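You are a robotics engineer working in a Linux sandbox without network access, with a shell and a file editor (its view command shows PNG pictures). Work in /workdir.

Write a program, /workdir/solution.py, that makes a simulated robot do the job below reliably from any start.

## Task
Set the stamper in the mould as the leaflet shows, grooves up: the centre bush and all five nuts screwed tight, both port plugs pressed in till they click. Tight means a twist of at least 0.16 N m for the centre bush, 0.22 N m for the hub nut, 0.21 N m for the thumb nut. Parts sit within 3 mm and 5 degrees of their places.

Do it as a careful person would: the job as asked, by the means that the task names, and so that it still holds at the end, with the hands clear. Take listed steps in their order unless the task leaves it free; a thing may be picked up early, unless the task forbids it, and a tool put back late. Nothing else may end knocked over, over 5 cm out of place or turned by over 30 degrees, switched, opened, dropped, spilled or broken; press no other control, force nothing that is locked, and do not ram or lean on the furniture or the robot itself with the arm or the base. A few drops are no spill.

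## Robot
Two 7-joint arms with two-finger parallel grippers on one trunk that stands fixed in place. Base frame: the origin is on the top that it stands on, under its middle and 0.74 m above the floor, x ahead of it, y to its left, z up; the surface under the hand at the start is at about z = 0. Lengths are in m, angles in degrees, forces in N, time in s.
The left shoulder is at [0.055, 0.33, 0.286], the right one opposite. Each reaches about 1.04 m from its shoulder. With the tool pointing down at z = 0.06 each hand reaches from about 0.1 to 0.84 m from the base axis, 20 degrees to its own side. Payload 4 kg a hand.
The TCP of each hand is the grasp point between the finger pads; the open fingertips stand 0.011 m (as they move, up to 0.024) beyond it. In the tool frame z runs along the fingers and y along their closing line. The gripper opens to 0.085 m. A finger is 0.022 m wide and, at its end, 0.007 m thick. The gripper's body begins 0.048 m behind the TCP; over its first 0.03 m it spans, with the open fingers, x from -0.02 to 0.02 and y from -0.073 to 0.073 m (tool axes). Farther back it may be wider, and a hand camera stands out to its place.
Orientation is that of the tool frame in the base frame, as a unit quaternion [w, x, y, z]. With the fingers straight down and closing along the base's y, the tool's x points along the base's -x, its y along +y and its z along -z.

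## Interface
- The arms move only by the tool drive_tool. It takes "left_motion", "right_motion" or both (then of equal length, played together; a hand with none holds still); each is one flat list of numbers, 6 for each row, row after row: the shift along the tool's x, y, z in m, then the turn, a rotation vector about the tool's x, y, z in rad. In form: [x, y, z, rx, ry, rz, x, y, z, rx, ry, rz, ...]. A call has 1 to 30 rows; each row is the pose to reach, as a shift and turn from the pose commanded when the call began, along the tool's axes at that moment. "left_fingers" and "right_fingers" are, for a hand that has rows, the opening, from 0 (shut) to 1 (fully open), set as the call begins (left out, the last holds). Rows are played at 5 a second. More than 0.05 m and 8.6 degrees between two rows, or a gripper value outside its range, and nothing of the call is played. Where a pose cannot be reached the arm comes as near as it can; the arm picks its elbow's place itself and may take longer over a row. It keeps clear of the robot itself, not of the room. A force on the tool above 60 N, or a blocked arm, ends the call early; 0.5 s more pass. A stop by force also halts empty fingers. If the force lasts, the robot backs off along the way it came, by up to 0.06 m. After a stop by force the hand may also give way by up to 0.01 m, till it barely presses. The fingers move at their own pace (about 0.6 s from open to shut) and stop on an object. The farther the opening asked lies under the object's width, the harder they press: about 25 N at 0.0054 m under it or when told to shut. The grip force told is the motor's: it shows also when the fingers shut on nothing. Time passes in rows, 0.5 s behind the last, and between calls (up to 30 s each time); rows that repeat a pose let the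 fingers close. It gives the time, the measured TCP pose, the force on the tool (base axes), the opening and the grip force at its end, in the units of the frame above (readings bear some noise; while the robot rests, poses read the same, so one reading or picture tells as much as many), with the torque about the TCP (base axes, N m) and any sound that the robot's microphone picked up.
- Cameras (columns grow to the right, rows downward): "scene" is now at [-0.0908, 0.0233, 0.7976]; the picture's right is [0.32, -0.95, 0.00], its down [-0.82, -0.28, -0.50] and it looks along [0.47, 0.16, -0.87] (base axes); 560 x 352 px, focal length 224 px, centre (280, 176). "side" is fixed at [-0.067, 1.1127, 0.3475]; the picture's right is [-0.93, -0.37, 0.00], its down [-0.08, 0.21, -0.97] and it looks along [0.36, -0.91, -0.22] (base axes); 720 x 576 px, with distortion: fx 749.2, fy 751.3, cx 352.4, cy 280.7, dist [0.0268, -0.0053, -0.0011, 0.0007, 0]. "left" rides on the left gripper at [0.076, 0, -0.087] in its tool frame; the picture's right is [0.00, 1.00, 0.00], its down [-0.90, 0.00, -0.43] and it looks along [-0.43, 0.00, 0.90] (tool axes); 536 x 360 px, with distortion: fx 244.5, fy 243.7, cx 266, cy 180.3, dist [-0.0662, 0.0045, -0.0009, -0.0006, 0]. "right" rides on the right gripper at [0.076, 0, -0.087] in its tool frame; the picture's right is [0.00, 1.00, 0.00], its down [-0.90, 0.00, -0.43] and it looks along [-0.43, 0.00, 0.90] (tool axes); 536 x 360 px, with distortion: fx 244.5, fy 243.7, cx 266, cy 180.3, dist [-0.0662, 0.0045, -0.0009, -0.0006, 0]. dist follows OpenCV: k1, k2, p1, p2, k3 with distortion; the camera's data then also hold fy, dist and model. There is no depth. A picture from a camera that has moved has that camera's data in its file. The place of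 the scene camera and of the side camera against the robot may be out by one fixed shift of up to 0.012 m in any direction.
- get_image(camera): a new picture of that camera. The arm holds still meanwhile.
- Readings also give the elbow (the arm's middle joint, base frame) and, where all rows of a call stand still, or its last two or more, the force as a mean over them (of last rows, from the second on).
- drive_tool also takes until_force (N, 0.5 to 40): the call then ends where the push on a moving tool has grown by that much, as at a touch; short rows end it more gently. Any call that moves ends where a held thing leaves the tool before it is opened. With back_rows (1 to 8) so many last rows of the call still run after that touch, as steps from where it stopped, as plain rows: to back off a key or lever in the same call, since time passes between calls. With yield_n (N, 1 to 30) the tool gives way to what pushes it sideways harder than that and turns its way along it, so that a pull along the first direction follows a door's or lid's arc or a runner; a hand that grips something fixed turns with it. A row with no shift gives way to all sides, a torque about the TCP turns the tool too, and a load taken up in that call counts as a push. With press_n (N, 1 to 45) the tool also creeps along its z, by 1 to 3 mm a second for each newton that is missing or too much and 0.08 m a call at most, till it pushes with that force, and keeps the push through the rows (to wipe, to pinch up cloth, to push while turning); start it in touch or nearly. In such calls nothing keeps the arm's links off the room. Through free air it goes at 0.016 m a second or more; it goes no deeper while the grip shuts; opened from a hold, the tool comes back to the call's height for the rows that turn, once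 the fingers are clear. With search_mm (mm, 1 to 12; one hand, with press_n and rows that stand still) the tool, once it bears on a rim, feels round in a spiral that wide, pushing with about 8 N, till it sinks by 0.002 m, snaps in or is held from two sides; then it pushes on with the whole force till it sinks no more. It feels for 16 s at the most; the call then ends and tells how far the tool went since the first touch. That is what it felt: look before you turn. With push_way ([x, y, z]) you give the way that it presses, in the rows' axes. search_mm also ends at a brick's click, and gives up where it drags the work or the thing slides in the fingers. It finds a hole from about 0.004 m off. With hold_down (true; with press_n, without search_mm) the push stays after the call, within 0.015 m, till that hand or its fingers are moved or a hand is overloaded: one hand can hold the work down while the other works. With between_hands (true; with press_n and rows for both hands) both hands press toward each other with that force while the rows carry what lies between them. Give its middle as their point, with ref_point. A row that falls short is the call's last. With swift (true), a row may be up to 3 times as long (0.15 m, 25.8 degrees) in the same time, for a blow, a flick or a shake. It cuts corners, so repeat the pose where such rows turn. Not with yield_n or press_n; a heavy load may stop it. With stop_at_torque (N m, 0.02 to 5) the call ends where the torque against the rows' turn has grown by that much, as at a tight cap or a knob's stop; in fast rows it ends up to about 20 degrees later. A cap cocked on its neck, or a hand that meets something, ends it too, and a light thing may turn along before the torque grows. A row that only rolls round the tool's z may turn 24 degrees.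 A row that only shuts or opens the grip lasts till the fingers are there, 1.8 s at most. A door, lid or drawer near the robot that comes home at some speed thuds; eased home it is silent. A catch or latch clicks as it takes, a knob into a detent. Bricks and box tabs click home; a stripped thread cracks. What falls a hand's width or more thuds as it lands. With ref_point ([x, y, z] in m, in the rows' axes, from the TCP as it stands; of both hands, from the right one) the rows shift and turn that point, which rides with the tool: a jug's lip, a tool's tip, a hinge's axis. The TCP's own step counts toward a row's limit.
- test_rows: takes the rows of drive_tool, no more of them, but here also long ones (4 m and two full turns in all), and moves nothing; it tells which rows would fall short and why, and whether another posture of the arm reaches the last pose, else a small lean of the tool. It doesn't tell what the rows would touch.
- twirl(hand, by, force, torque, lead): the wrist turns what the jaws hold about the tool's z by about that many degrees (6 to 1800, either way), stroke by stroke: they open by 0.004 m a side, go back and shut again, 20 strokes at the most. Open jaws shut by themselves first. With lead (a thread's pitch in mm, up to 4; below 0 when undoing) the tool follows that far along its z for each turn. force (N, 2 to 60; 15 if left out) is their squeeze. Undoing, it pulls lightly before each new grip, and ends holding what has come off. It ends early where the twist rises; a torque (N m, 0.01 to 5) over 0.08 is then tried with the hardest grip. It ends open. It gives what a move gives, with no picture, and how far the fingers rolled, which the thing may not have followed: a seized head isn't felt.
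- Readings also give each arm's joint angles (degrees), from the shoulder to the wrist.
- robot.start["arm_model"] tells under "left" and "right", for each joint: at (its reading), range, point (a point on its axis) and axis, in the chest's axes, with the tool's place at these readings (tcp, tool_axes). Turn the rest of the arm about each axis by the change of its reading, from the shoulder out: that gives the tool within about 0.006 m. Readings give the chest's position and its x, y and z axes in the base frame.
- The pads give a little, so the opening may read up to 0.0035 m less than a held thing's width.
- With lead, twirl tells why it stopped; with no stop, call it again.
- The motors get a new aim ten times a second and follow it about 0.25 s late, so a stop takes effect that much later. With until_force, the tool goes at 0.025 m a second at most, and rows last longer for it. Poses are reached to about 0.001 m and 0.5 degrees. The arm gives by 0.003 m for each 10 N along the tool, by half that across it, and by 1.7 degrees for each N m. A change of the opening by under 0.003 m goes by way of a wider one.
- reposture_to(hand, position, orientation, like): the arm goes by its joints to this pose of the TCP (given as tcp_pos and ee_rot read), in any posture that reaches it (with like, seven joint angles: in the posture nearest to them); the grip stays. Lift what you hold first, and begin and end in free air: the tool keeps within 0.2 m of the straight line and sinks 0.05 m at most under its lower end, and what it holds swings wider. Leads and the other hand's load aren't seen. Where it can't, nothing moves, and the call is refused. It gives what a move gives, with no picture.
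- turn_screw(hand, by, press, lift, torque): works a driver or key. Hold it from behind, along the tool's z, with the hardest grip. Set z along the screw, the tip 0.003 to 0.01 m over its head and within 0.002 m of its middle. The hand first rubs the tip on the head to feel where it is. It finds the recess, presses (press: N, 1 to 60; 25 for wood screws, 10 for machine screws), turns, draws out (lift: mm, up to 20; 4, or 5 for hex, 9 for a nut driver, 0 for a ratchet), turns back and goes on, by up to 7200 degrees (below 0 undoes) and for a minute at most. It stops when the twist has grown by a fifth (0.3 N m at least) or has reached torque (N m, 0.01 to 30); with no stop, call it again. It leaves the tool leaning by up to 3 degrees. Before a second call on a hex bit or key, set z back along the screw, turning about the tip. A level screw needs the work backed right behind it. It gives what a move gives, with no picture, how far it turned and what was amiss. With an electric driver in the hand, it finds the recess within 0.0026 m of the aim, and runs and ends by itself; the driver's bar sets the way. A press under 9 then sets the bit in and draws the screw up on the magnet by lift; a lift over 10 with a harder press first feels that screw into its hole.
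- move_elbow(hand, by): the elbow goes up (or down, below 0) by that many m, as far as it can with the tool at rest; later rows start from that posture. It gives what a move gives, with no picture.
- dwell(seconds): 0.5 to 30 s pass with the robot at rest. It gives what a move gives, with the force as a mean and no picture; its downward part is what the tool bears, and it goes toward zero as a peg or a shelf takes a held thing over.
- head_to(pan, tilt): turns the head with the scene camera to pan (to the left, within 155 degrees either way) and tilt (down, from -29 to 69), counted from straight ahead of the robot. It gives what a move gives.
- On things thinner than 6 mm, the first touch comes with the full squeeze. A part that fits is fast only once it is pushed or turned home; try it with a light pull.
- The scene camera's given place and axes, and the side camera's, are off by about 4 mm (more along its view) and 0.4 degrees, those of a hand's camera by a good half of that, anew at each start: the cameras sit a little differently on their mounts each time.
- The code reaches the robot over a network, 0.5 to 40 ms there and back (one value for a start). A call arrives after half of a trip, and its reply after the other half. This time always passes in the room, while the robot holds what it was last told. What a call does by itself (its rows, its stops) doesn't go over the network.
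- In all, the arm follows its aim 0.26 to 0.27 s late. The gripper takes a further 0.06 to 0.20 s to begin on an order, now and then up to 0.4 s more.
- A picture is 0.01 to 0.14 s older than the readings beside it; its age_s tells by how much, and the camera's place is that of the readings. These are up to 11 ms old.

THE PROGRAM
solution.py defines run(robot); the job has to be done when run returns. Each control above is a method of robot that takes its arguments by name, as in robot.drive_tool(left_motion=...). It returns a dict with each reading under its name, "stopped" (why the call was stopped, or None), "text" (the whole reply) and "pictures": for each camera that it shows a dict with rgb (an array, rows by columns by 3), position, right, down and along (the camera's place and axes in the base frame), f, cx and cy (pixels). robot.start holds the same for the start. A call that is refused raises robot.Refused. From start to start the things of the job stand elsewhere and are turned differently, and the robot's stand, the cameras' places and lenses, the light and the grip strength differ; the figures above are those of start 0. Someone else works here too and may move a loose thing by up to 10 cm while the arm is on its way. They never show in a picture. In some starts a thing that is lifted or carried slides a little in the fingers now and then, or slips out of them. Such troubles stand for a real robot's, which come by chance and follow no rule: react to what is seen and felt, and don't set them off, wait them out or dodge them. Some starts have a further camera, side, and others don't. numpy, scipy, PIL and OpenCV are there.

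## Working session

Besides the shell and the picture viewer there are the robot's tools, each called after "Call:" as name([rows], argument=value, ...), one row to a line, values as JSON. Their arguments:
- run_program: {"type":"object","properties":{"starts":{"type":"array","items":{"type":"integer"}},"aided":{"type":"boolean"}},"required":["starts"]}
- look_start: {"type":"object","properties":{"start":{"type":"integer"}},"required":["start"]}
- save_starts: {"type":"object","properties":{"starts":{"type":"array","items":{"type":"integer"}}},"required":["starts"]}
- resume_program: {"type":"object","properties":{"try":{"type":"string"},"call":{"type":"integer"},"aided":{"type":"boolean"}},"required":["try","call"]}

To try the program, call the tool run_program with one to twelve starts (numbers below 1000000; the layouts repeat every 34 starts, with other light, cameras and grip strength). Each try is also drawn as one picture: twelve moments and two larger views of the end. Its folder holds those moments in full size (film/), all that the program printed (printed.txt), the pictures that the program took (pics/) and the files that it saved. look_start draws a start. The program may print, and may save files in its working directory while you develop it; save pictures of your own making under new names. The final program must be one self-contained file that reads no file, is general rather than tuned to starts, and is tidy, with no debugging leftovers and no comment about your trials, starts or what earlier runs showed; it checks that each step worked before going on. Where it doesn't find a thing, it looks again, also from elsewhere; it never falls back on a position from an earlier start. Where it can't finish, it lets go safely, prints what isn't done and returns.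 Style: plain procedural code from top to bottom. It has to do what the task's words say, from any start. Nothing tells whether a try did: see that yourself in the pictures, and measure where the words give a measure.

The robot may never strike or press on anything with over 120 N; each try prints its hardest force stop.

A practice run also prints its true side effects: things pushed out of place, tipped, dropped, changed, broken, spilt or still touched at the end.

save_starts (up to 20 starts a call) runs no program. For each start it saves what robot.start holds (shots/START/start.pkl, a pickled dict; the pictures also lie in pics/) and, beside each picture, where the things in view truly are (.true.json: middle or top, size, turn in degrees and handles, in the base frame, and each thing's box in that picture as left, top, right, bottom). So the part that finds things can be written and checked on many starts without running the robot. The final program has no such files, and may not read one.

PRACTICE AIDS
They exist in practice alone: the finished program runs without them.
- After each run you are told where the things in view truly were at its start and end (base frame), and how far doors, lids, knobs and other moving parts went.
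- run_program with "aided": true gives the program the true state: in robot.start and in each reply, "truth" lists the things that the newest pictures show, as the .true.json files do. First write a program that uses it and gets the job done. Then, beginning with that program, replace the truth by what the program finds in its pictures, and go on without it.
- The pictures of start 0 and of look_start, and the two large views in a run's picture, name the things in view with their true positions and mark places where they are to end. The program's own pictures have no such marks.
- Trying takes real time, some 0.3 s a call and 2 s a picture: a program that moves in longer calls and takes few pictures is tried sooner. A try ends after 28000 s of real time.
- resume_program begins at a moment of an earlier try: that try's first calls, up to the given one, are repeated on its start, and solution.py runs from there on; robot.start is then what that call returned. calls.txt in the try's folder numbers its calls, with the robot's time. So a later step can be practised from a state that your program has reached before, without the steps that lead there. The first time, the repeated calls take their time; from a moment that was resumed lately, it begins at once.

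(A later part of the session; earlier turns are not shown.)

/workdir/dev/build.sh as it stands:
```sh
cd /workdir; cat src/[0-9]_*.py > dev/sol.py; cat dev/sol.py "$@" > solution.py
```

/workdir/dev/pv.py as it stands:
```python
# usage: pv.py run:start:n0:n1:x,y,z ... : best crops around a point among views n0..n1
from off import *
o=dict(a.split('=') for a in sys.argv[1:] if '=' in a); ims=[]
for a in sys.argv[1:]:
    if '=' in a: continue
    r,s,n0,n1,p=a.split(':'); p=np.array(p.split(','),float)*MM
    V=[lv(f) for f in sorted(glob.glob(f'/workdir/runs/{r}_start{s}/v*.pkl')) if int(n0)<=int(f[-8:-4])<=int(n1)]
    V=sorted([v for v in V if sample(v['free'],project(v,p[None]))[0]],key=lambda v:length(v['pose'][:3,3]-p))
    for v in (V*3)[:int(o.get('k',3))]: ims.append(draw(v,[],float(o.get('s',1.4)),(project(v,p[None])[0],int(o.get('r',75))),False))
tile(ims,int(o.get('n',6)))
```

Call:
run_program(starts=[78,79,80,81,82,83,84,85,86,87], aided=true)

```text
start 78: the program ran to its end; ended at 1903 s after 1240 calls; force stops 0; side effects: none; picture: runs/027_start78/film.png
truly, at the start (base frame, m): guide pillar middle [0.236, 0.196, 0.053], turned 65.0 degrees; guide pillar middle [0.21, 0.142, 0.053], turned 65.0 degrees; nickel stamper middle [0.484, 0.178, 0.051], turned 94.0 degrees; centre pin middle [0.185, 0.088, 0.042], turned 65.0 degrees; clamp ring middle [0.438, -0.478, 0.031], turned -88.0 degrees; spacer sleeve middle [0.169, 0.172, 0.042], turned 65.0 degrees; spacer sleeve middle [0.148, 0.127, 0.042], turned 65.0 degrees; spacer sleeve middle [0.126, 0.082, 0.042], turned 65.0 degrees; spacer sleeve middle [0.105, 0.037, 0.042], turned 65.0 degrees; centre bush middle [0.157, 0.024, 0.053], turned 65.0 degrees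; hub nut middle [0.281, -0.44, 0.033], turned 90.0 degrees; thumb nut middle [0.229, -0.39, 0.034], turned 90.0 degrees; thumb nut middle [0.229, -0.44, 0.034], turned 90.0 degrees; thumb nut middle [0.229, -0.49, 0.034], turned 90.0 degrees; thumb nut middle [0.229, -0.54, 0.034], turned 90.0 degrees; red port plug middle [0.307, -0.643, 0.017], turned 117.0 degrees
truly, at the end (base frame, m): guide pillar middle [0.444, -0.035, 0.055], turned 24.0 degrees; guide pillar middle [0.444, -0.305, 0.055], turned -5.0 degrees; nickel stamper middle [0.359, -0.17, 0.065], turned 85.0 degrees; centre pin middle [0.359, -0.17, 0.066], turned 174.0 degrees; clamp ring middle [0.358, -0.17, 0.065], turned 0.0 degrees; spacer sleeve middle [0.278, -0.088, 0.044], turned 43.0 degrees; spacer sleeve middle [0.441, -0.253, 0.044], turned -173.0 degrees; spacer sleeve middle [0.277, -0.252, 0.044], turned 57.0 degrees; spacer sleeve middle [0.441, -0.089, 0.044], turned 85.0 degrees; centre bush middle [0.359, -0.17, 0.055], turned -172.0 degrees; hub nut middle [0.359, -0.17, 0.078], turned -151.0 degrees; thumb nut middle [0.441, -0.088, 0.087], turned 113.0 degrees; thumb nut middle [0.277, -0.252, 0.087], turned 100.0 degrees; thumb nut middle [0.441, -0.252, 0.087], turned 3.0 degrees; thumb nut middle [0.277, -0.088, 0.087], turned 170.0 degrees; red port plug middle [0.314, -0.035, 0.031], turned 117.0 degrees
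The stamper is set.

start 79: the program ran to its end; ended at 518 s after 317 calls; force stops 0; side effects: none; picture: runs/027_start79/film.png
truly, at the start (base frame, m): guide pillar middle [0.24, 0.207, 0.053], turned 65.0 degrees; guide pillar middle [0.214, 0.153, 0.053], turned 65.0 degrees; nickel stamper middle [0.455, 0.136, 0.051], turned 87.0 degrees; centre pin middle [0.188, 0.099, 0.042], turned 65.0 degrees; clamp ring middle [0.449, -0.48, 0.031], turned -90.0 degrees; spacer sleeve middle [0.173, 0.183, 0.042], turned 65.0 degrees; spacer sleeve middle [0.151, 0.138, 0.042], turned 65.0 degrees; spacer sleeve middle [0.13, 0.093, 0.042], turned 65.0 degrees; spacer sleeve middle [0.108, 0.048, 0.042], turned 65.0 degrees; centre bush middle [0.19, 0.235, 0.053], turned -72.0 degrees; hub nut middle [0.292, -0.463, 0.033], turned 93.0 degrees; thumb nut middle [0.237, -0.416, 0.034], turned 93.0 degrees; thumb nut middle [0.24, -0.466, 0.034], turned 93.0 degrees; thumb nut middle [0.242, -0.516, 0.034], turned 93.0 degrees; thumb nut middle [0.245, -0.566, 0.034], turned 93.0 degrees; red port plug middle [0.169, -0.339, 0.017], turned -154.0 degrees
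truly, at the end (base frame, m): guide pillar middle [0.24, 0.207, 0.053], turned 65.0 degrees; guide pillar middle [0.214, 0.153, 0.053], turned 65.0 degrees; nickel stamper middle [0.438, 0.022, 0.044], turned 82.0 degrees; centre pin middle [0.188, 0.099, 0.042], turned 65.0 degrees; clamp ring middle [0.449, -0.48, 0.031], turned -90.0 degrees; spacer sleeve middle [0.173, 0.183, 0.042], turned 65.0 degrees; spacer sleeve middle [0.151, 0.138, 0.042], turned 65.0 degrees; spacer sleeve middle [0.13, 0.093, 0.042], turned 65.0 degrees; spacer sleeve middle [0.108, 0.048, 0.042], turned 65.0 degrees; centre bush middle [0.416, 0.071, 0.014], turned 42.0 degrees; hub nut middle [0.292, -0.463, 0.033], turned 93.0 degrees; thumb nut middle [0.237, -0.416, 0.034], turned 93.0 degrees; thumb nut middle [0.24, -0.466, 0.034], turned 93.0 degrees; thumb nut middle [0.242, -0.516, 0.034], turned 93.0 degrees; thumb nut middle [0.245, -0.566, 0.034], turned 93.0 degrees; red port plug middle [0.169, -0.339, 0.017], turned -154.0 degrees
Stopped: the bush is nowhere within sight and reach.
Not done: bush, stamper, hub nut, pin, sleeve, sleeve, sleeve, sleeve, ring, thumb nut, thumb nut, thumb nut, thumb nut, pillar, pillar, red plug, blue plug.

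start 80: the program ran to its end; ended at 3003 s after 1766 calls; force stops 0; side effects: none; picture: runs/027_start80/film.png
truly, at the start (base frame, m): guide pillar middle [0.233, 0.511, 0.053], turned 87.0 degrees; guide pillar middle [0.229, 0.451, 0.053], turned 87.0 degrees; nickel stamper middle [0.423, 0.371, 0.051], turned 113.0 degrees; centre pin middle [0.226, 0.391, 0.042], turned 87.0 degrees; clamp ring middle [0.437, -0.275, 0.031], turned -90.0 degrees; spacer sleeve middle [0.18, 0.464, 0.042], turned 87.0 degrees; spacer sleeve middle [0.177, 0.414, 0.042], turned 87.0 degrees; spacer sleeve middle [0.174, 0.364, 0.042], turned 87.0 degrees; spacer sleeve middle [0.172, 0.314, 0.042], turned 87.0 degrees; centre bush middle [0.224, 0.321, 0.053], turned 87.0 degrees; hub nut middle [0.262, -0.178, 0.033], turned 90.0 degrees; thumb nut middle [0.21, -0.128, 0.034], turned 90.0 degrees; thumb nut middle [0.21, -0.178, 0.034], turned 90.0 degrees; thumb nut middle [0.21, -0.228, 0.034], turned 90.0 degrees; thumb nut middle [0.209, -0.278, 0.034], turned 90.0 degrees; red port plug middle [0.199, 0.013, 0.017], turned -161.0 degrees
truly, at the end (base frame, m): guide pillar middle [0.444, 0.215, 0.055], turned 101.0 degrees; guide pillar middle [0.444, -0.055, 0.055], turned 123.0 degrees; nickel stamper middle [0.36, 0.08, 0.065], turned 73.0 degrees; centre pin middle [0.359, 0.08, 0.066], turned -20.0 degrees; clamp ring middle [0.359, 0.08, 0.065], turned -90.0 degrees; spacer sleeve middle [0.277, 0.162, 0.044], turned 17.0 degrees; spacer sleeve middle [0.441, -0.002, 0.044], turned -53.0 degrees; spacer sleeve middle [0.276, -0.002, 0.044], turned 97.0 degrees; spacer sleeve middle [0.441, 0.162, 0.044], turned -53.0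 degrees; centre bush middle [0.359, 0.08, 0.055], turned 64.0 degrees; hub nut middle [0.359, 0.08, 0.078], turned -41.0 degrees; thumb nut middle [0.441, 0.162, 0.087], turned -177.0 degrees; thumb nut middle [0.277, -0.002, 0.087], turned 112.0 degrees; thumb nut middle [0.441, -0.002, 0.087], turned 118.0 degrees; thumb nut middle [0.277, 0.162, 0.087], turned 112.0 degrees; red port plug middle [0.314, 0.215, 0.031], turned -94.0 degrees
The stamper is set.

start 81: the program ran to its end; ended at 1781 s after 1059 calls; force stops 0; side effects: none; picture: runs/027_start81/film.png
truly, at the start (base frame, m): guide pillar middle [0.241, 0.266, 0.053], turned 80.0 degrees; guide pillar middle [0.231, 0.207, 0.053], turned 80.0 degrees; nickel stamper middle [0.481, 0.181, 0.051], turned 95.0 degrees; centre pin middle [0.221, 0.148, 0.042], turned 80.0 degrees; clamp ring middle [0.452, -0.474, 0.031], turned -91.0 degrees; spacer sleeve middle [0.184, 0.226, 0.042], turned 80.0 degrees; spacer sleeve middle [0.175, 0.176, 0.042], turned 80.0 degrees; spacer sleeve middle [0.166, 0.127, 0.042], turned 80.0 degrees; spacer sleeve middle [0.158, 0.078, 0.042], turned 80.0 degrees; centre bush middle [0.2, 0.278, 0.053], turned -12.0 degrees; hub nut middle [0.3, -0.496, 0.033], turned 90.0 degrees; thumb nut middle [0.248, -0.446, 0.034], turned 90.0 degrees; thumb nut middle [0.248, -0.496, 0.034], turned 90.0 degrees; thumb nut middle [0.248, -0.546, 0.034], turned 90.0 degrees; thumb nut middle [0.248, -0.596, 0.034], turned 90.0 degrees; red port plug middle [0.162, -0.584, 0.017], turned 129.0 degrees
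truly, at the end (base frame, m): guide pillar middle [0.444, -0.035, 0.055], turned 32.0 degrees; guide pillar middle [0.444, -0.304, 0.055], turned 41.0 degrees; nickel stamper middle [0.358, -0.17, 0.065], turned 135.0 degrees; centre pin middle [0.359, -0.17, 0.066], turned -125.0 degrees; clamp ring middle [0.36, -0.17, 0.065], turned -90.0 degrees; spacer sleeve middle [0.278, -0.088, 0.044], turned 29.0 degrees; spacer sleeve middle [0.442, -0.252, 0.044], turned -19.0 degrees; spacer sleeve middle [0.278, -0.252, 0.044], turned 19.0 degrees; spacer sleeve middle [0.442, -0.087, 0.044], turned 51.0 degrees; centre bush middle [0.359, -0.17, 0.055], turned 23.0 degrees; hub nut middle [0.359, -0.17, 0.078], turned 123.0 degrees; thumb nut middle [0.441, -0.088, 0.087], turned 51.0 degrees; thumb nut middle [0.277, -0.252, 0.087], turned 157.0 degrees; thumb nut middle [0.441, -0.252, 0.087], turned 53.0 degrees; thumb nut middle [0.277, -0.088, 0.087], turned -82.0 degrees; red port plug middle [0.314, -0.035, 0.031], turned 129.0 degrees
The stamper is set.

start 82: the program ran to its end; ended at 2070 s after 1235 calls; force stops 0; side effects: none; picture: runs/027_start82/film.png
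truly, at the start (base frame, m): guide pillar middle [0.166, 0.217, 0.053], turned 95.0 degrees; guide pillar middle [0.171, 0.157, 0.053], turned 95.0 degrees; nickel stamper middle [0.404, 0.212, 0.051], turned 115.0 degrees; centre pin middle [0.176, 0.097, 0.042], turned 95.0 degrees; clamp ring middle [0.439, -0.449, 0.031], turned -86.0 degrees; spacer sleeve middle [0.12, 0.163, 0.042], turned 95.0 degrees; spacer sleeve middle [0.124, 0.113, 0.042], turned 95.0 degrees; spacer sleeve middle [0.129, 0.063, 0.042], turned 95.0 degrees; spacer sleeve middle [0.133, 0.013, 0.042], turned 95.0 degrees; centre bush middle [0.184, 0.055, 0.053], turned -62.0 degrees; hub nut middle [0.274, -0.399, 0.033], turned 90.0 degrees; thumb nut middle [0.222, -0.349, 0.034], turned 90.0 degrees; thumb nut middle [0.222, -0.399, 0.034], turned 90.0 degrees; thumb nut middle [0.222, -0.449, 0.034], turned 90.0 degrees; thumb nut middle [0.222, -0.499, 0.034], turned 90.0 degrees; red port plug middle [0.393, -0.294, 0.017], turned -16.0 degrees
truly, at the end (base frame, m): guide pillar middle [0.444, 0.015, 0.055], turned 70.0 degrees; guide pillar middle [0.445, -0.255, 0.055], turned 35.0 degrees; nickel stamper middle [0.359, -0.119, 0.065], turned 80.0 degrees; centre pin middle [0.359, -0.12, 0.066], turned 123.0 degrees; clamp ring middle [0.36, -0.12, 0.065], turned -90.0 degrees; spacer sleeve middle [0.277, -0.037, 0.044], turned 62.0 degrees; spacer sleeve middle [0.442, -0.202, 0.044], turned -31.0 degrees; spacer sleeve middle [0.278, -0.202, 0.044], turned 85.0 degrees; spacer sleeve middle [0.441, -0.038, 0.044], turned 115.0 degrees; centre bush middle [0.359, -0.12, 0.055], turned 18.0 degrees; hub nut middle [0.359, -0.12, 0.078], turned -159.0 degrees;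 thumb nut middle [0.441, -0.038, 0.087], turned 120.0 degrees; thumb nut middle [0.277, -0.202, 0.087], turned 102.0 degrees; thumb nut middle [0.441, -0.202, 0.087], turned 165.0 degrees; thumb nut middle [0.277, -0.038, 0.087], turned -87.0 degrees; red port plug middle [0.314, 0.015, 0.031], turned 49.0 degrees
The stamper is set.

start 83: the program ran to its end; ended at 1961 s after 1186 calls; force stops 0; side effects: none; picture: runs/027_start83/film.png
truly, at the start (base frame, m): guide pillar middle [0.289, 0.224, 0.053], turned 63.0 degrees; guide pillar middle [0.263, 0.171, 0.053], turned 63.0 degrees; nickel stamper middle [0.482, 0.173, 0.051], turned 86.0 degrees; centre pin middle [0.236, 0.117, 0.042], turned 63.0 degrees; clamp ring middle [0.49, -0.51, 0.031], turned -87.0 degrees; spacer sleeve middle [0.222, 0.202, 0.042], turned 63.0 degrees; spacer sleeve middle [0.2, 0.158, 0.042], turned 63.0 degrees; spacer sleeve middle [0.177, 0.113, 0.042], turned 63.0 degrees; spacer sleeve middle [0.155, 0.068, 0.042], turned 63.0 degrees; centre bush middle [0.25, 0.251, 0.053], turned 128.0 degrees; hub nut middle [0.288, -0.476, 0.033], turned -92.0 degrees; thumb nut middle [0.238, -0.402, 0.034], turned 85.0 degrees; thumb nut middle [0.233, -0.452, 0.034], turned 85.0 degrees; thumb nut middle [0.229, -0.502, 0.034], turned 85.0 degrees; thumb nut middle [0.224, -0.552, 0.034], turned 85.0 degrees; red port plug middle [0.355, -0.369, 0.011], turned -176.0 degrees
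truly, at the end (base frame, m): guide pillar middle [0.444, -0.035, 0.055], turned 95.0 degrees; guide pillar middle [0.444, -0.304, 0.055], turned -128.0 degrees; nickel stamper middle [0.358, -0.17, 0.065], turned 45.0 degrees; centre pin middle [0.359, -0.17, 0.066], turned -153.0 degrees; clamp ring middle [0.36, -0.17, 0.065], turned 0.0 degrees; spacer sleeve middle [0.278, -0.087, 0.044], turned 30.0 degrees; spacer sleeve middle [0.441, -0.252, 0.044], turned -137.0 degrees; spacer sleeve middle [0.277, -0.251, 0.044], turned 54.0 degrees; spacer sleeve middle [0.441, -0.088, 0.044], turned 38.0 degrees; centre bush middle [0.359, -0.17, 0.055], turned -162.0 degrees; hub nut middle [0.359, -0.17, 0.078], turned 159.0 degrees; thumb nut middle [0.441, -0.088, 0.087], turned -37.0 degrees; thumb nut middle [0.277, -0.252, 0.087], turned 146.0 degrees; thumb nut middle [0.441, -0.252, 0.087], turned 145.0 degrees; thumb nut middle [0.277, -0.088, 0.087], turned -175.0 degrees; red port plug middle [0.314, -0.035, 0.031], turned -150.0 degrees
The stamper is set.

start 84: the program ran to its end; ended at 749 s after 440 calls; force stops 0; side effects: none; picture: runs/027_start84/film.png
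truly, at the start (base frame, m): guide pillar middle [0.253, 0.223, 0.053], turned 71.0 degrees; guide pillar middle [0.233, 0.167, 0.053], turned 71.0 degrees; nickel stamper middle [0.451, 0.074, 0.051], turned 86.0 degrees; centre pin middle [0.214, 0.11, 0.042], turned 71.0 degrees; clamp ring middle [0.472, -0.515, 0.031], turned -82.0 degrees; spacer sleeve middle [0.189, 0.192, 0.042], turned 71.0 degrees; spacer sleeve middle [0.173, 0.145, 0.042], turned 71.0 degrees; spacer sleeve middle [0.157, 0.097, 0.042], turned 71.0 degrees; spacer sleeve middle [0.141, 0.05, 0.042], turned 71.0 degrees; centre bush middle [0.177, 0.028, 0.053], turned -23.0 degrees; hub nut middle [0.234, -0.643, 0.033], turned -85.0 degrees; thumb nut middle [0.235, -0.438, 0.034], turned 88.0 degrees; thumb nut middle [0.234, -0.488, 0.034], turned 88.0 degrees; thumb nut middle [0.232, -0.538, 0.034], turned 88.0 degrees; thumb nut middle [0.231, -0.587, 0.034], turned 88.0 degrees; red port plug middle [0.352, -0.636, 0.011], turned -88.0 degrees
truly, at the end (base frame, m): guide pillar middle [0.253, 0.223, 0.053], turned 71.0 degrees; guide pillar middle [0.233, 0.167, 0.053], turned 71.0 degrees; nickel stamper middle [0.451, 0.074, 0.051], turned 86.0 degrees; centre pin middle [0.214, 0.11, 0.042], turned 71.0 degrees; clamp ring middle [0.472, -0.515, 0.031], turned -82.0 degrees; spacer sleeve middle [0.189, 0.192, 0.042], turned 71.0 degrees; spacer sleeve middle [0.173, 0.145, 0.042], turned 71.0 degrees; spacer sleeve middle [0.157, 0.097, 0.042], turned 71.0 degrees; spacer sleeve middle [0.141, 0.05, 0.042], turned 71.0 degrees; centre bush middle [0.131, -0.034, 0.014], turned 165.0 degrees; hub nut middle [0.234, -0.643, 0.033], turned -85.0 degrees; thumb nut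 middle [0.235, -0.438, 0.034], turned 88.0 degrees; thumb nut middle [0.234, -0.488, 0.034], turned 88.0 degrees; thumb nut middle [0.232, -0.538, 0.034], turned 88.0 degrees; thumb nut middle [0.231, -0.587, 0.034], turned 88.0 degrees; red port plug middle [0.352, -0.636, 0.011], turned -88.0 degrees
Stopped: the bush is nowhere within sight and reach.
Not done: bush, stamper, hub nut, pin, sleeve, sleeve, sleeve, sleeve, ring, thumb nut, thumb nut, thumb nut, thumb nut, pillar, pillar, red plug, blue plug.

start 85: the program ran to its end; ended at 1901 s after 1105 calls; force stops 0; side effects: none; picture: runs/027_start85/film.png
truly, at the start (base frame, m): guide pillar middle [0.253, 0.341, 0.053], turned 76.0 degrees; guide pillar middle [0.238, 0.283, 0.053], turned 76.0 degrees; nickel stamper middle [0.42, 0.231, 0.051], turned 83.0 degrees; centre pin middle [0.223, 0.224, 0.042], turned 76.0 degrees; clamp ring middle [0.412, -0.437, 0.031], turned -104.0 degrees; spacer sleeve middle [0.192, 0.305, 0.042], turned 76.0 degrees; spacer sleeve middle [0.18, 0.256, 0.042], turned 76.0 degrees; spacer sleeve middle [0.168, 0.208, 0.042], turned 76.0 degrees; spacer sleeve middle [0.155, 0.159, 0.042], turned 76.0 degrees; centre bush middle [0.208, 0.156, 0.053], turned 76.0 degrees; hub nut middle [0.233, -0.374, 0.033], turned 82.0 degrees; thumb nut middle [0.189, -0.318, 0.034], turned 82.0 degrees; thumb nut middle [0.182, -0.367, 0.034], turned 82.0 degrees; thumb nut middle [0.175, -0.417, 0.034], turned 82.0 degrees; thumb nut middle [0.168, -0.466, 0.034], turned 82.0 degrees; red port plug middle [0.196, -0.16, 0.017], turned 7.0 degrees
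truly, at the end (base frame, m): guide pillar middle [0.444, 0.065, 0.055], turned -16.0 degrees; guide pillar middle [0.444, -0.205, 0.055], turned 29.0 degrees; nickel stamper middle [0.359, -0.069, 0.065], turned 36.0 degrees; centre pin middle [0.359, -0.07, 0.066], turned -146.0 degrees; clamp ring middle [0.36, -0.07, 0.065], turned -90.0 degrees; spacer sleeve middle [0.277, 0.012, 0.044], turned 33.0 degrees; spacer sleeve middle [0.441, -0.153, 0.044], turned 6.0 degrees; spacer sleeve middle [0.277, -0.152, 0.044], turned -4.0 degrees; spacer sleeve middle [0.441, 0.012, 0.044], turned -5.0 degrees; centre bush middle [0.359, -0.07, 0.055], turned 32.0 degrees; hub nut middle [0.359, -0.07, 0.078], turned 45.0 degrees; thumb nut middle [0.441, 0.012, 0.087], turned 99.0 degrees; thumb nut middle [0.277, -0.152, 0.087], turned 92.0 degrees; thumb nut middle [0.441, -0.152, 0.087], turned 111.0 degrees; thumb nut middle [0.277, 0.012, 0.087], turned 99.0 degrees; red port plug middle [0.314, 0.065, 0.031], turned 151.0 degrees
The stamper is set.

start 86: the program ran to its end; ended at 2247 s after 1324 calls; force stops 0; side effects: none; picture: runs/027_start86/film.png
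truly, at the start (base frame, m): guide pillar middle [0.231, 0.468, 0.053], turned 88.0 degrees; guide pillar middle [0.23, 0.408, 0.053], turned 88.0 degrees; nickel stamper middle [0.474, 0.369, 0.051], turned 95.0 degrees; centre pin middle [0.228, 0.348, 0.042], turned 88.0 degrees; clamp ring middle [0.485, -0.313, 0.031], turned -95.0 degrees; spacer sleeve middle [0.18, 0.419, 0.042], turned 88.0 degrees; spacer sleeve middle [0.178, 0.369, 0.042], turned 88.0 degrees; spacer sleeve middle [0.177, 0.319, 0.042], turned 88.0 degrees; spacer sleeve middle [0.175, 0.27, 0.042], turned 88.0 degrees; centre bush middle [0.22, 0.299, 0.053], turned 101.0 degrees; hub nut middle [0.29, -0.21, 0.033], turned 90.0 degrees; thumb nut middle [0.229, -0.19, 0.034], turned 90.0 degrees; thumb nut middle [0.229, -0.24, 0.034], turned 90.0 degrees; thumb nut middle [0.229, -0.29, 0.034], turned 90.0 degrees; thumb nut middle [0.229, -0.34, 0.034], turned 90.0 degrees; red port plug middle [0.215, -0.132, 0.017], turned 53.0 degrees
truly, at the end (base frame, m): guide pillar middle [0.444, 0.164, 0.055], turned -33.0 degrees; guide pillar middle [0.444, -0.105, 0.055], turned 5.0 degrees; nickel stamper middle [0.359, 0.031, 0.065], turned 41.0 degrees; centre pin middle [0.359, 0.03, 0.066], turned 172.0 degrees; clamp ring middle [0.359, 0.03, 0.065], turned -90.0 degrees; spacer sleeve middle [0.277, 0.112, 0.044], turned 68.0 degrees; spacer sleeve middle [0.441, -0.052, 0.044], turned 37.0 degrees; spacer sleeve middle [0.278, -0.052, 0.044], turned 75.0 degrees; spacer sleeve middle [0.441, 0.112, 0.044], turned 67.0 degrees; centre bush middle [0.359, 0.03, 0.055], turned 91.0 degrees; hub nut middle [0.359, 0.03, 0.078], turned 154.0 degrees; thumb nut middle [0.441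, 0.112, 0.087], turned 72.0 degrees; thumb nut middle [0.277, -0.052, 0.087], turned -72.0 degrees; thumb nut middle [0.441, -0.052, 0.087], turned -10.0 degrees; thumb nut middle [0.277, 0.112, 0.087], turned 119.0 degrees; red port plug middle [0.314, 0.165, 0.031], turned 30.0 degrees
The stamper is set.

start 87: the program ran to its end; ended at 2445 s after 1460 calls; force stops 0; side effects: none; picture: runs/027_start87/film.png
truly, at the start (base frame, m): guide pillar middle [0.22, 0.416, 0.053], turned 91.0 degrees; guide pillar middle [0.221, 0.356, 0.053], turned 91.0 degrees; nickel stamper middle [0.414, 0.301, 0.051], turned 111.0 degrees; centre pin middle [0.223, 0.296, 0.042], turned 91.0 degrees; clamp ring middle [0.443, -0.29, 0.031], turned -84.0 degrees; spacer sleeve middle [0.171, 0.365, 0.042], turned 91.0 degrees; spacer sleeve middle [0.172, 0.315, 0.042], turned 91.0 degrees; spacer sleeve middle [0.173, 0.265, 0.042], turned 91.0 degrees; spacer sleeve middle [0.174, 0.215, 0.042], turned 91.0 degrees; centre bush middle [0.226, 0.226, 0.053], turned 91.0 degrees; hub nut middle [0.272, -0.271, 0.033], turned -157.0 degrees; thumb nut middle [0.218, -0.266, 0.034], turned 85.0 degrees; thumb nut middle [0.214, -0.316, 0.034], turned 85.0 degrees; thumb nut middle [0.21, -0.366, 0.034], turned 85.0 degrees; thumb nut middle [0.206, -0.416, 0.034], turned 85.0 degrees; red port plug middle [0.132, -0.099, 0.017], turned 99.0 degrees
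truly, at the end (base frame, m): guide pillar middle [0.444, 0.115, 0.055], turned 15.0 degrees; guide pillar middle [0.444, -0.155, 0.055], turned 72.0 degrees; nickel stamper middle [0.36, -0.02, 0.065], turned 72.0 degrees; centre pin middle [0.359, -0.02, 0.066], turned 64.0 degrees; clamp ring middle [0.36, -0.02, 0.065], turned -90.0 degrees; spacer sleeve middle [0.277, 0.062, 0.044], turned 50.0 degrees; spacer sleeve middle [0.441, -0.102, 0.044], turned 41.0 degrees; spacer sleeve middle [0.277, -0.102, 0.044], turned 141.0 degrees; spacer sleeve middle [0.441, 0.063, 0.044], turned 80.0 degrees; centre bush middle [0.359, -0.02, 0.055], turned 63.0 degrees; hub nut middle [0.359, -0.02, 0.078], turned -143.0 degrees; thumb nut middle [0.441, 0.062, 0.087], turned 108.0 degrees; thumb nut middle [0.277, -0.102, 0.087], turned 95.0 degrees; thumb nut middle [0.441, -0.102, 0.087], turned -17.0 degrees; thumb nut middle [0.277, 0.062, 0.087], turned -163.0 degrees; red port plug middle [0.314, 0.115, 0.031], turned 102.0 degrees
The stamper is set.
```

```bash
cd /workdir; sh dev/build.sh; dev/F 027 5; cd dev; python3 t19.py 027 | sed 's/  */ /g; s/\.//g; s/^027://' | cut -c1-110; python3 pv.py 027:79:60:140:416,71,14 027:79:140:320:416,71,14 027:84:60:200:131,-34,14 027:84:200:440:131,-34,14 r=110 s=1
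```

```text
79 bush (0, 0) l-16>z33 p.89 m.98 held DROP noput
166: scan scan [#150 0.81 416,71,15 t89/90 e1] dragF r0>z0 p1.00 m.81 held DROP noput uncT
253: no(-) scan scan scan scan no(#313 0.30) FAILED the bush is nowhere within sight and reach

80 sleeve (-82, -82) r0>z28 p.97 m.92 held OOR REFUSED reposture_to it found no way there; nothing moved SLIP noput
916: scan scan [#555 0.89 229,324,35 t90/90 e1] l-40>z28 p.95 m.80 held m.83 put g.75e3
80 red plug (-45, 135)
2109: [#1243 1.03 199,13,17 t0/0 e0] r-0>z18 p.99 m.74 held DROP put g.28e34
2139: [#1268 0.85 305,182,40 t90/90 e1] dragT
2175: [#1289 0.64 311,184,39 t91/90 e1] dragT
2205: [#1306 0.78 304,176,39 t89/90 e1] dragT
2235: [#1325 0.59 307,179,39 t91/90 e1] uncF dragT
2266: [#1341 0.60 322,193,39 t90/90 e1] dragT
2294: [#1357 0.69 327,199,39 t90/90 e1] dragT
2327: [#1379 0.82 344,222,39 t90/90 e1] r15>z11 p.87 m.76 held m.77 put
2386: [#1412 0.93 520,302,11 t91/90 e1] l41>z18 p.86 m.91 held m.86 put g.68 pressT
80 blue plug (-45, -135)
2462: [#1453 0.96 142,-110,17 t1] l-1>z18 p.97 m.70 held DROP put g.29
2494: no(#1478 0.53) scan scan scan scan no(#1598 0.53) [#1607 0.58 325,-16,39 t7] dragF dragF uncF
2721: no(#1616 0.37) scan scan scan scan no(#1763 0.43) FAILED the blue plug is nowhere within sight and reach

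82 blue plug (-45, -135)
1709: [#1034 0.95 152,-474,17 t0] r-16>z18 p.93 m.73 held DROP noput
1739: scan [#1078 0.95 329,-333,18 t179] dragT
1795: [#1094 0.95 350,-333,18 t179] l45>z11 p.87 m.74 held noput noput noput noput noput m.89 put
1854: [#1121 0.96 357,98,18 t179] l45>z11 p.86 m.75 held noput noput noput noput noput noput m.71 put
1898: [#1147 0.96 361,102,18 t180] l45>z11 p.85 m.79 held noput noput noput noput noput noput m.74 put
1952: [#1180 0.97 360,102,17 t179] r70>z11 p.91 m.87 held noput noput noput m.87 put
2011: [#1209 0.85 359,102,11 t90] r40>z18 p.81 m.93 held m.78 put g.74 pressT

84 bush (0, 0)
126: [#105 0.89 177,27,53 t0/0 e1] l-0>z33 p.86 m.87 held DROP noput
196: scan scan [#167 0.82 131,-34,15 t89/90 e2] l-31>z15 p.84 MISS
275: [#183 0.86 131,-34,15 t89/90 e1] l-31>z15 p.83 MISS
301: [#199 0.86 130,-34,15 t89/90 e2] l-31>z15 p.82 MISS
326: [#215 0.86 131,-34,15 t90/90 e1] uncF dragT
352: [#237 0.86 131,-34,15 t89/90 e1] l-31>z15 p.83 MISS
384: [#253 0.78 131,-34,15 t89/90 e1] l-31>z15 p.84 MISS
409: [#269 0.89 131,-34,15 t89/90 e1] uncF dragT
434: [#285 0.86 131,-34,16 t88/90 e2]
445: no(#294 0.49) scan scan scan scan FAILED the bush is nowhere within sight and reach

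87 red plug (-45, 135)
1930: [#1131 1.01 132,-99,17 t1/0 e0] l-1>z18 p.98 m.74 held DROP noput
1970: scan [#1181 0.98 226,2,18 t178/180 e1] L1>z34 p.91 m.78 held m.82 put
2042: [#1204 0.99 500,201,17 t179/180 e1] l54>z11 p.91 m.91 held m.92 put
2078: [#1227 0.91 179,-122,11 t90/90 e1] l30>z18 p.91 MISS
2101: [#1248 0.88 179,-122,11 t89/90 e1] l29>z18 p.91 MISS
2131: [#1269 0.91 179,-122,11 t91/90 e1] l31>z18 p.90 MISS
2161: [#1290 0.92 179,-122,11 t91/90 e1] uncF dragT
2191: [#1307 0.91 179,-94,11 t91/90 e1] l-1>z11 p.83 m.68 held m.69 put
2230: [#1330 0.85 494,200,11 t90/90 e1] l40>z18 p.85 m.93 held m.79 put g.75 pressT
99 drops
78 436 sleeve t 0 tcp-c [ 1 -1 39] stroke [-36 -21 0] moved [-36 -21 0] F [09, -05, 32]
78 979 red plug t 90 tcp-c [-6 -7 36] stroke [ 9 -28 -3] moved [ 3 -6 0] F [-03, -05, 00]
80 246 hub nut t 0 tcp-c [ 0 -0 29] stroke [ -5 -18 -3] moved [-23 -88 -18] F [02, 05, 06]
80 1276 red plug t 90 tcp-c [ 1 9 35] stroke [ 0 50 -4] moved [5 1 0] F [-02, 00, -03]
80 1295 red plug t 90 tcp-c [-0 9 33] stroke [11 12 -1] moved [-7 -8 0] F [03, 07, -07]
80 1312 red plug t 90 tcp-c [-6 13 34] stroke [ 7 7 -1] moved [4 3 0] F [-01, 04, 22]
80 1331 red plug t 90 tcp-c [-2 10 34] stroke [ 0 14 -2] moved [15 15 0] F [02, -05, 06]
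80 1347 red plug t 90 tcp-c [-4 1 35] stroke [16 24 -2] moved [4 5 0] F [-03, -05, 01]
80 1366 red plug t 90 tcp-c [ 1 -2 34] stroke [ 9 14 0] moved [18 23 0] F [13, -03, 50]
81 328 pin t 90 tcp-c [-5 -3 32] stroke [26 13 -0] moved [12 8 0] F [-15, 03, 74]
81 345 pin t 90 tcp-c [ 0 2 33] stroke [18 9 -0] moved [9 4 0] F [10, -09, 57]
81 577 thumb nut t 90 tcp-c [ 1 3 36] stroke [-17 11 0] moved [-9 6 0] F [-12, 22, 90]
82 294 hub nut t 90 tcp-c [ 8 -2 42] stroke [-26 -8 2] moved [37 3 0] F [00, 02, 100]
82 390 pin t 90 tcp-c [-0 -5 27] stroke [17 24 -0] moved [ 8 12 0] F [20, -03, 75]
82 576 sleeve t 0 tcp-c [ 1 0 39] stroke [36 22 0] moved [35 21 0] F [-26, -10, 73]
83 567 sleeve t 0 tcp-c [ 0 0 39] stroke [ 0 50 -4] moved [ 21 13 -31] F [-05, 03, 10]
83 942 pillar t 90 tcp-c [-2 -8 34] stroke [-9 28 0] moved [-3 12 0] F [-09, 04, 62]
84 221 bush t 90 tcp-c [ 1 -15 38] stroke [-8 2 2] moved [0 0 0] F [19, 17, 94]
84 275 bush t 90 tcp-c [ -3 -12 36] stroke [11 -3 2] moved [0 0 0] F [14, 32, 125]
85 133 bush t 90 tcp-c [ 4 -14 37] stroke [18 4 0] moved [11 3 0] F [-36, 05, 69]
85 416 pin t 90 tcp-c [ 7 -4 32] stroke [-29 -3 -0] moved [-18 -4 0] F [22, 08, 63]
85 597 sleeve t 90 tcp-c [ 0 0 31] stroke [14 13 0] moved [13 13 0] F [-24, -17, 54]
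86 222 hub nut t 0 tcp-c [ 1 0 30] stroke [ 13 -48 -3] moved [ 9 -18 -18] F [-01, -03, 02]
86 654 thumb nut t 90 tcp-c [ 7 3 37] stroke [-14 26 -2] moved [-5 9 0] F [13, -03, -06]
87 134 bush t 0 tcp-c [-0 -0 51] stroke [4 6 2] moved [0 1 0] F [-10, -28, 110]
87 961 pillar t 99 tcp-c [-11 9 36] stroke [ -0 -29 -1] moved [ 0 -15 -1] F [-17, 03, 47]
87 1088 pillar t 90 tcp-c [-1 12 34] stroke [-20 -22 0] moved [-10 -11 0] F [02, -12, 64]
87 1296 red plug t 90 tcp-c [ 8 -0 34] stroke [ 0 19 -0] moved [ 0 29 0] F [-19, 01, 67]
```

View /tmp/m.png

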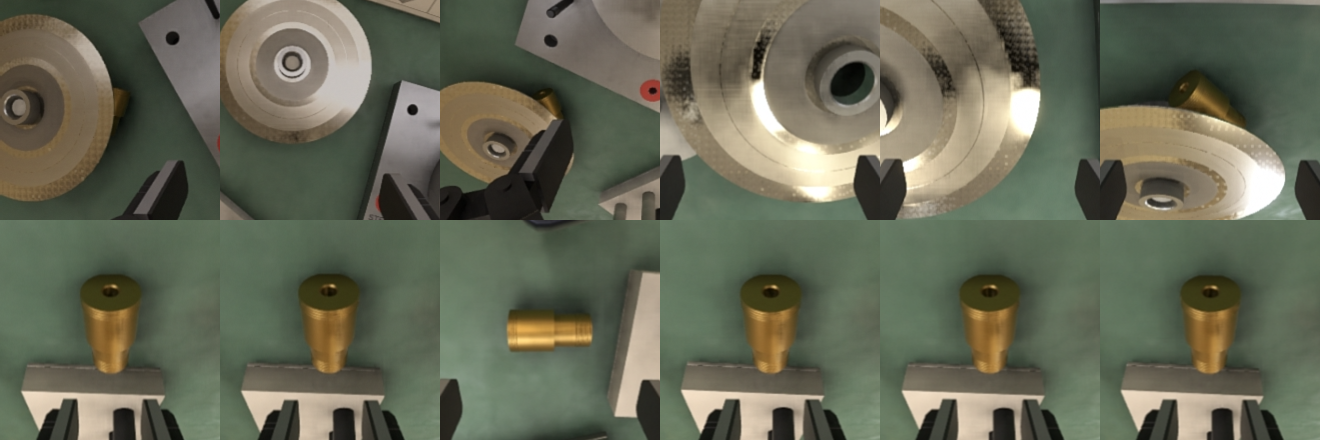

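```bash
cd /workdir; ls; ls src dev keep; wc -l src/*.py; ls -d */ | head -30
```

```text
dev
keep
pics
runs
shots
solution.py
src
start0
dev:
B
E
EE
F
L
S
T
ba0.py
build.sh
cal14.pkl
col0.py
drop.py
ed.py
eps.py
ev.py
fit0.py
geo.py
h_base.py
lay.py
leaflet.png
lib0.py
mont.py
moulds.pkl
mv.py
off.py
ortho.py
pv.py
show.sh
sol.py
st.py
t1.py
t10.py
t11.py
t12.py
t13.py
t14.py
t15.py
t16.py
t17.py
t18.py
t19.py
t2.py
t20.py
t3.py
t4.py
t5.py
t6.py
t7.py
t8.py
t9.py
v.py
x1.py
x2.py
x3.py

keep:
solution_025.py
src_025

src:
1_models.py
2_motion.py
3_vision.py
4_finding.py
5_handling.py
6_job.py
  273 src/1_models.py
  386 src/2_motion.py
  531 src/3_vision.py
  199 src/4_finding.py
  460 src/5_handling.py
   97 src/6_job.py
 1946 total
dev/
keep/
pics/
runs/
shots/
src/
start0/
```

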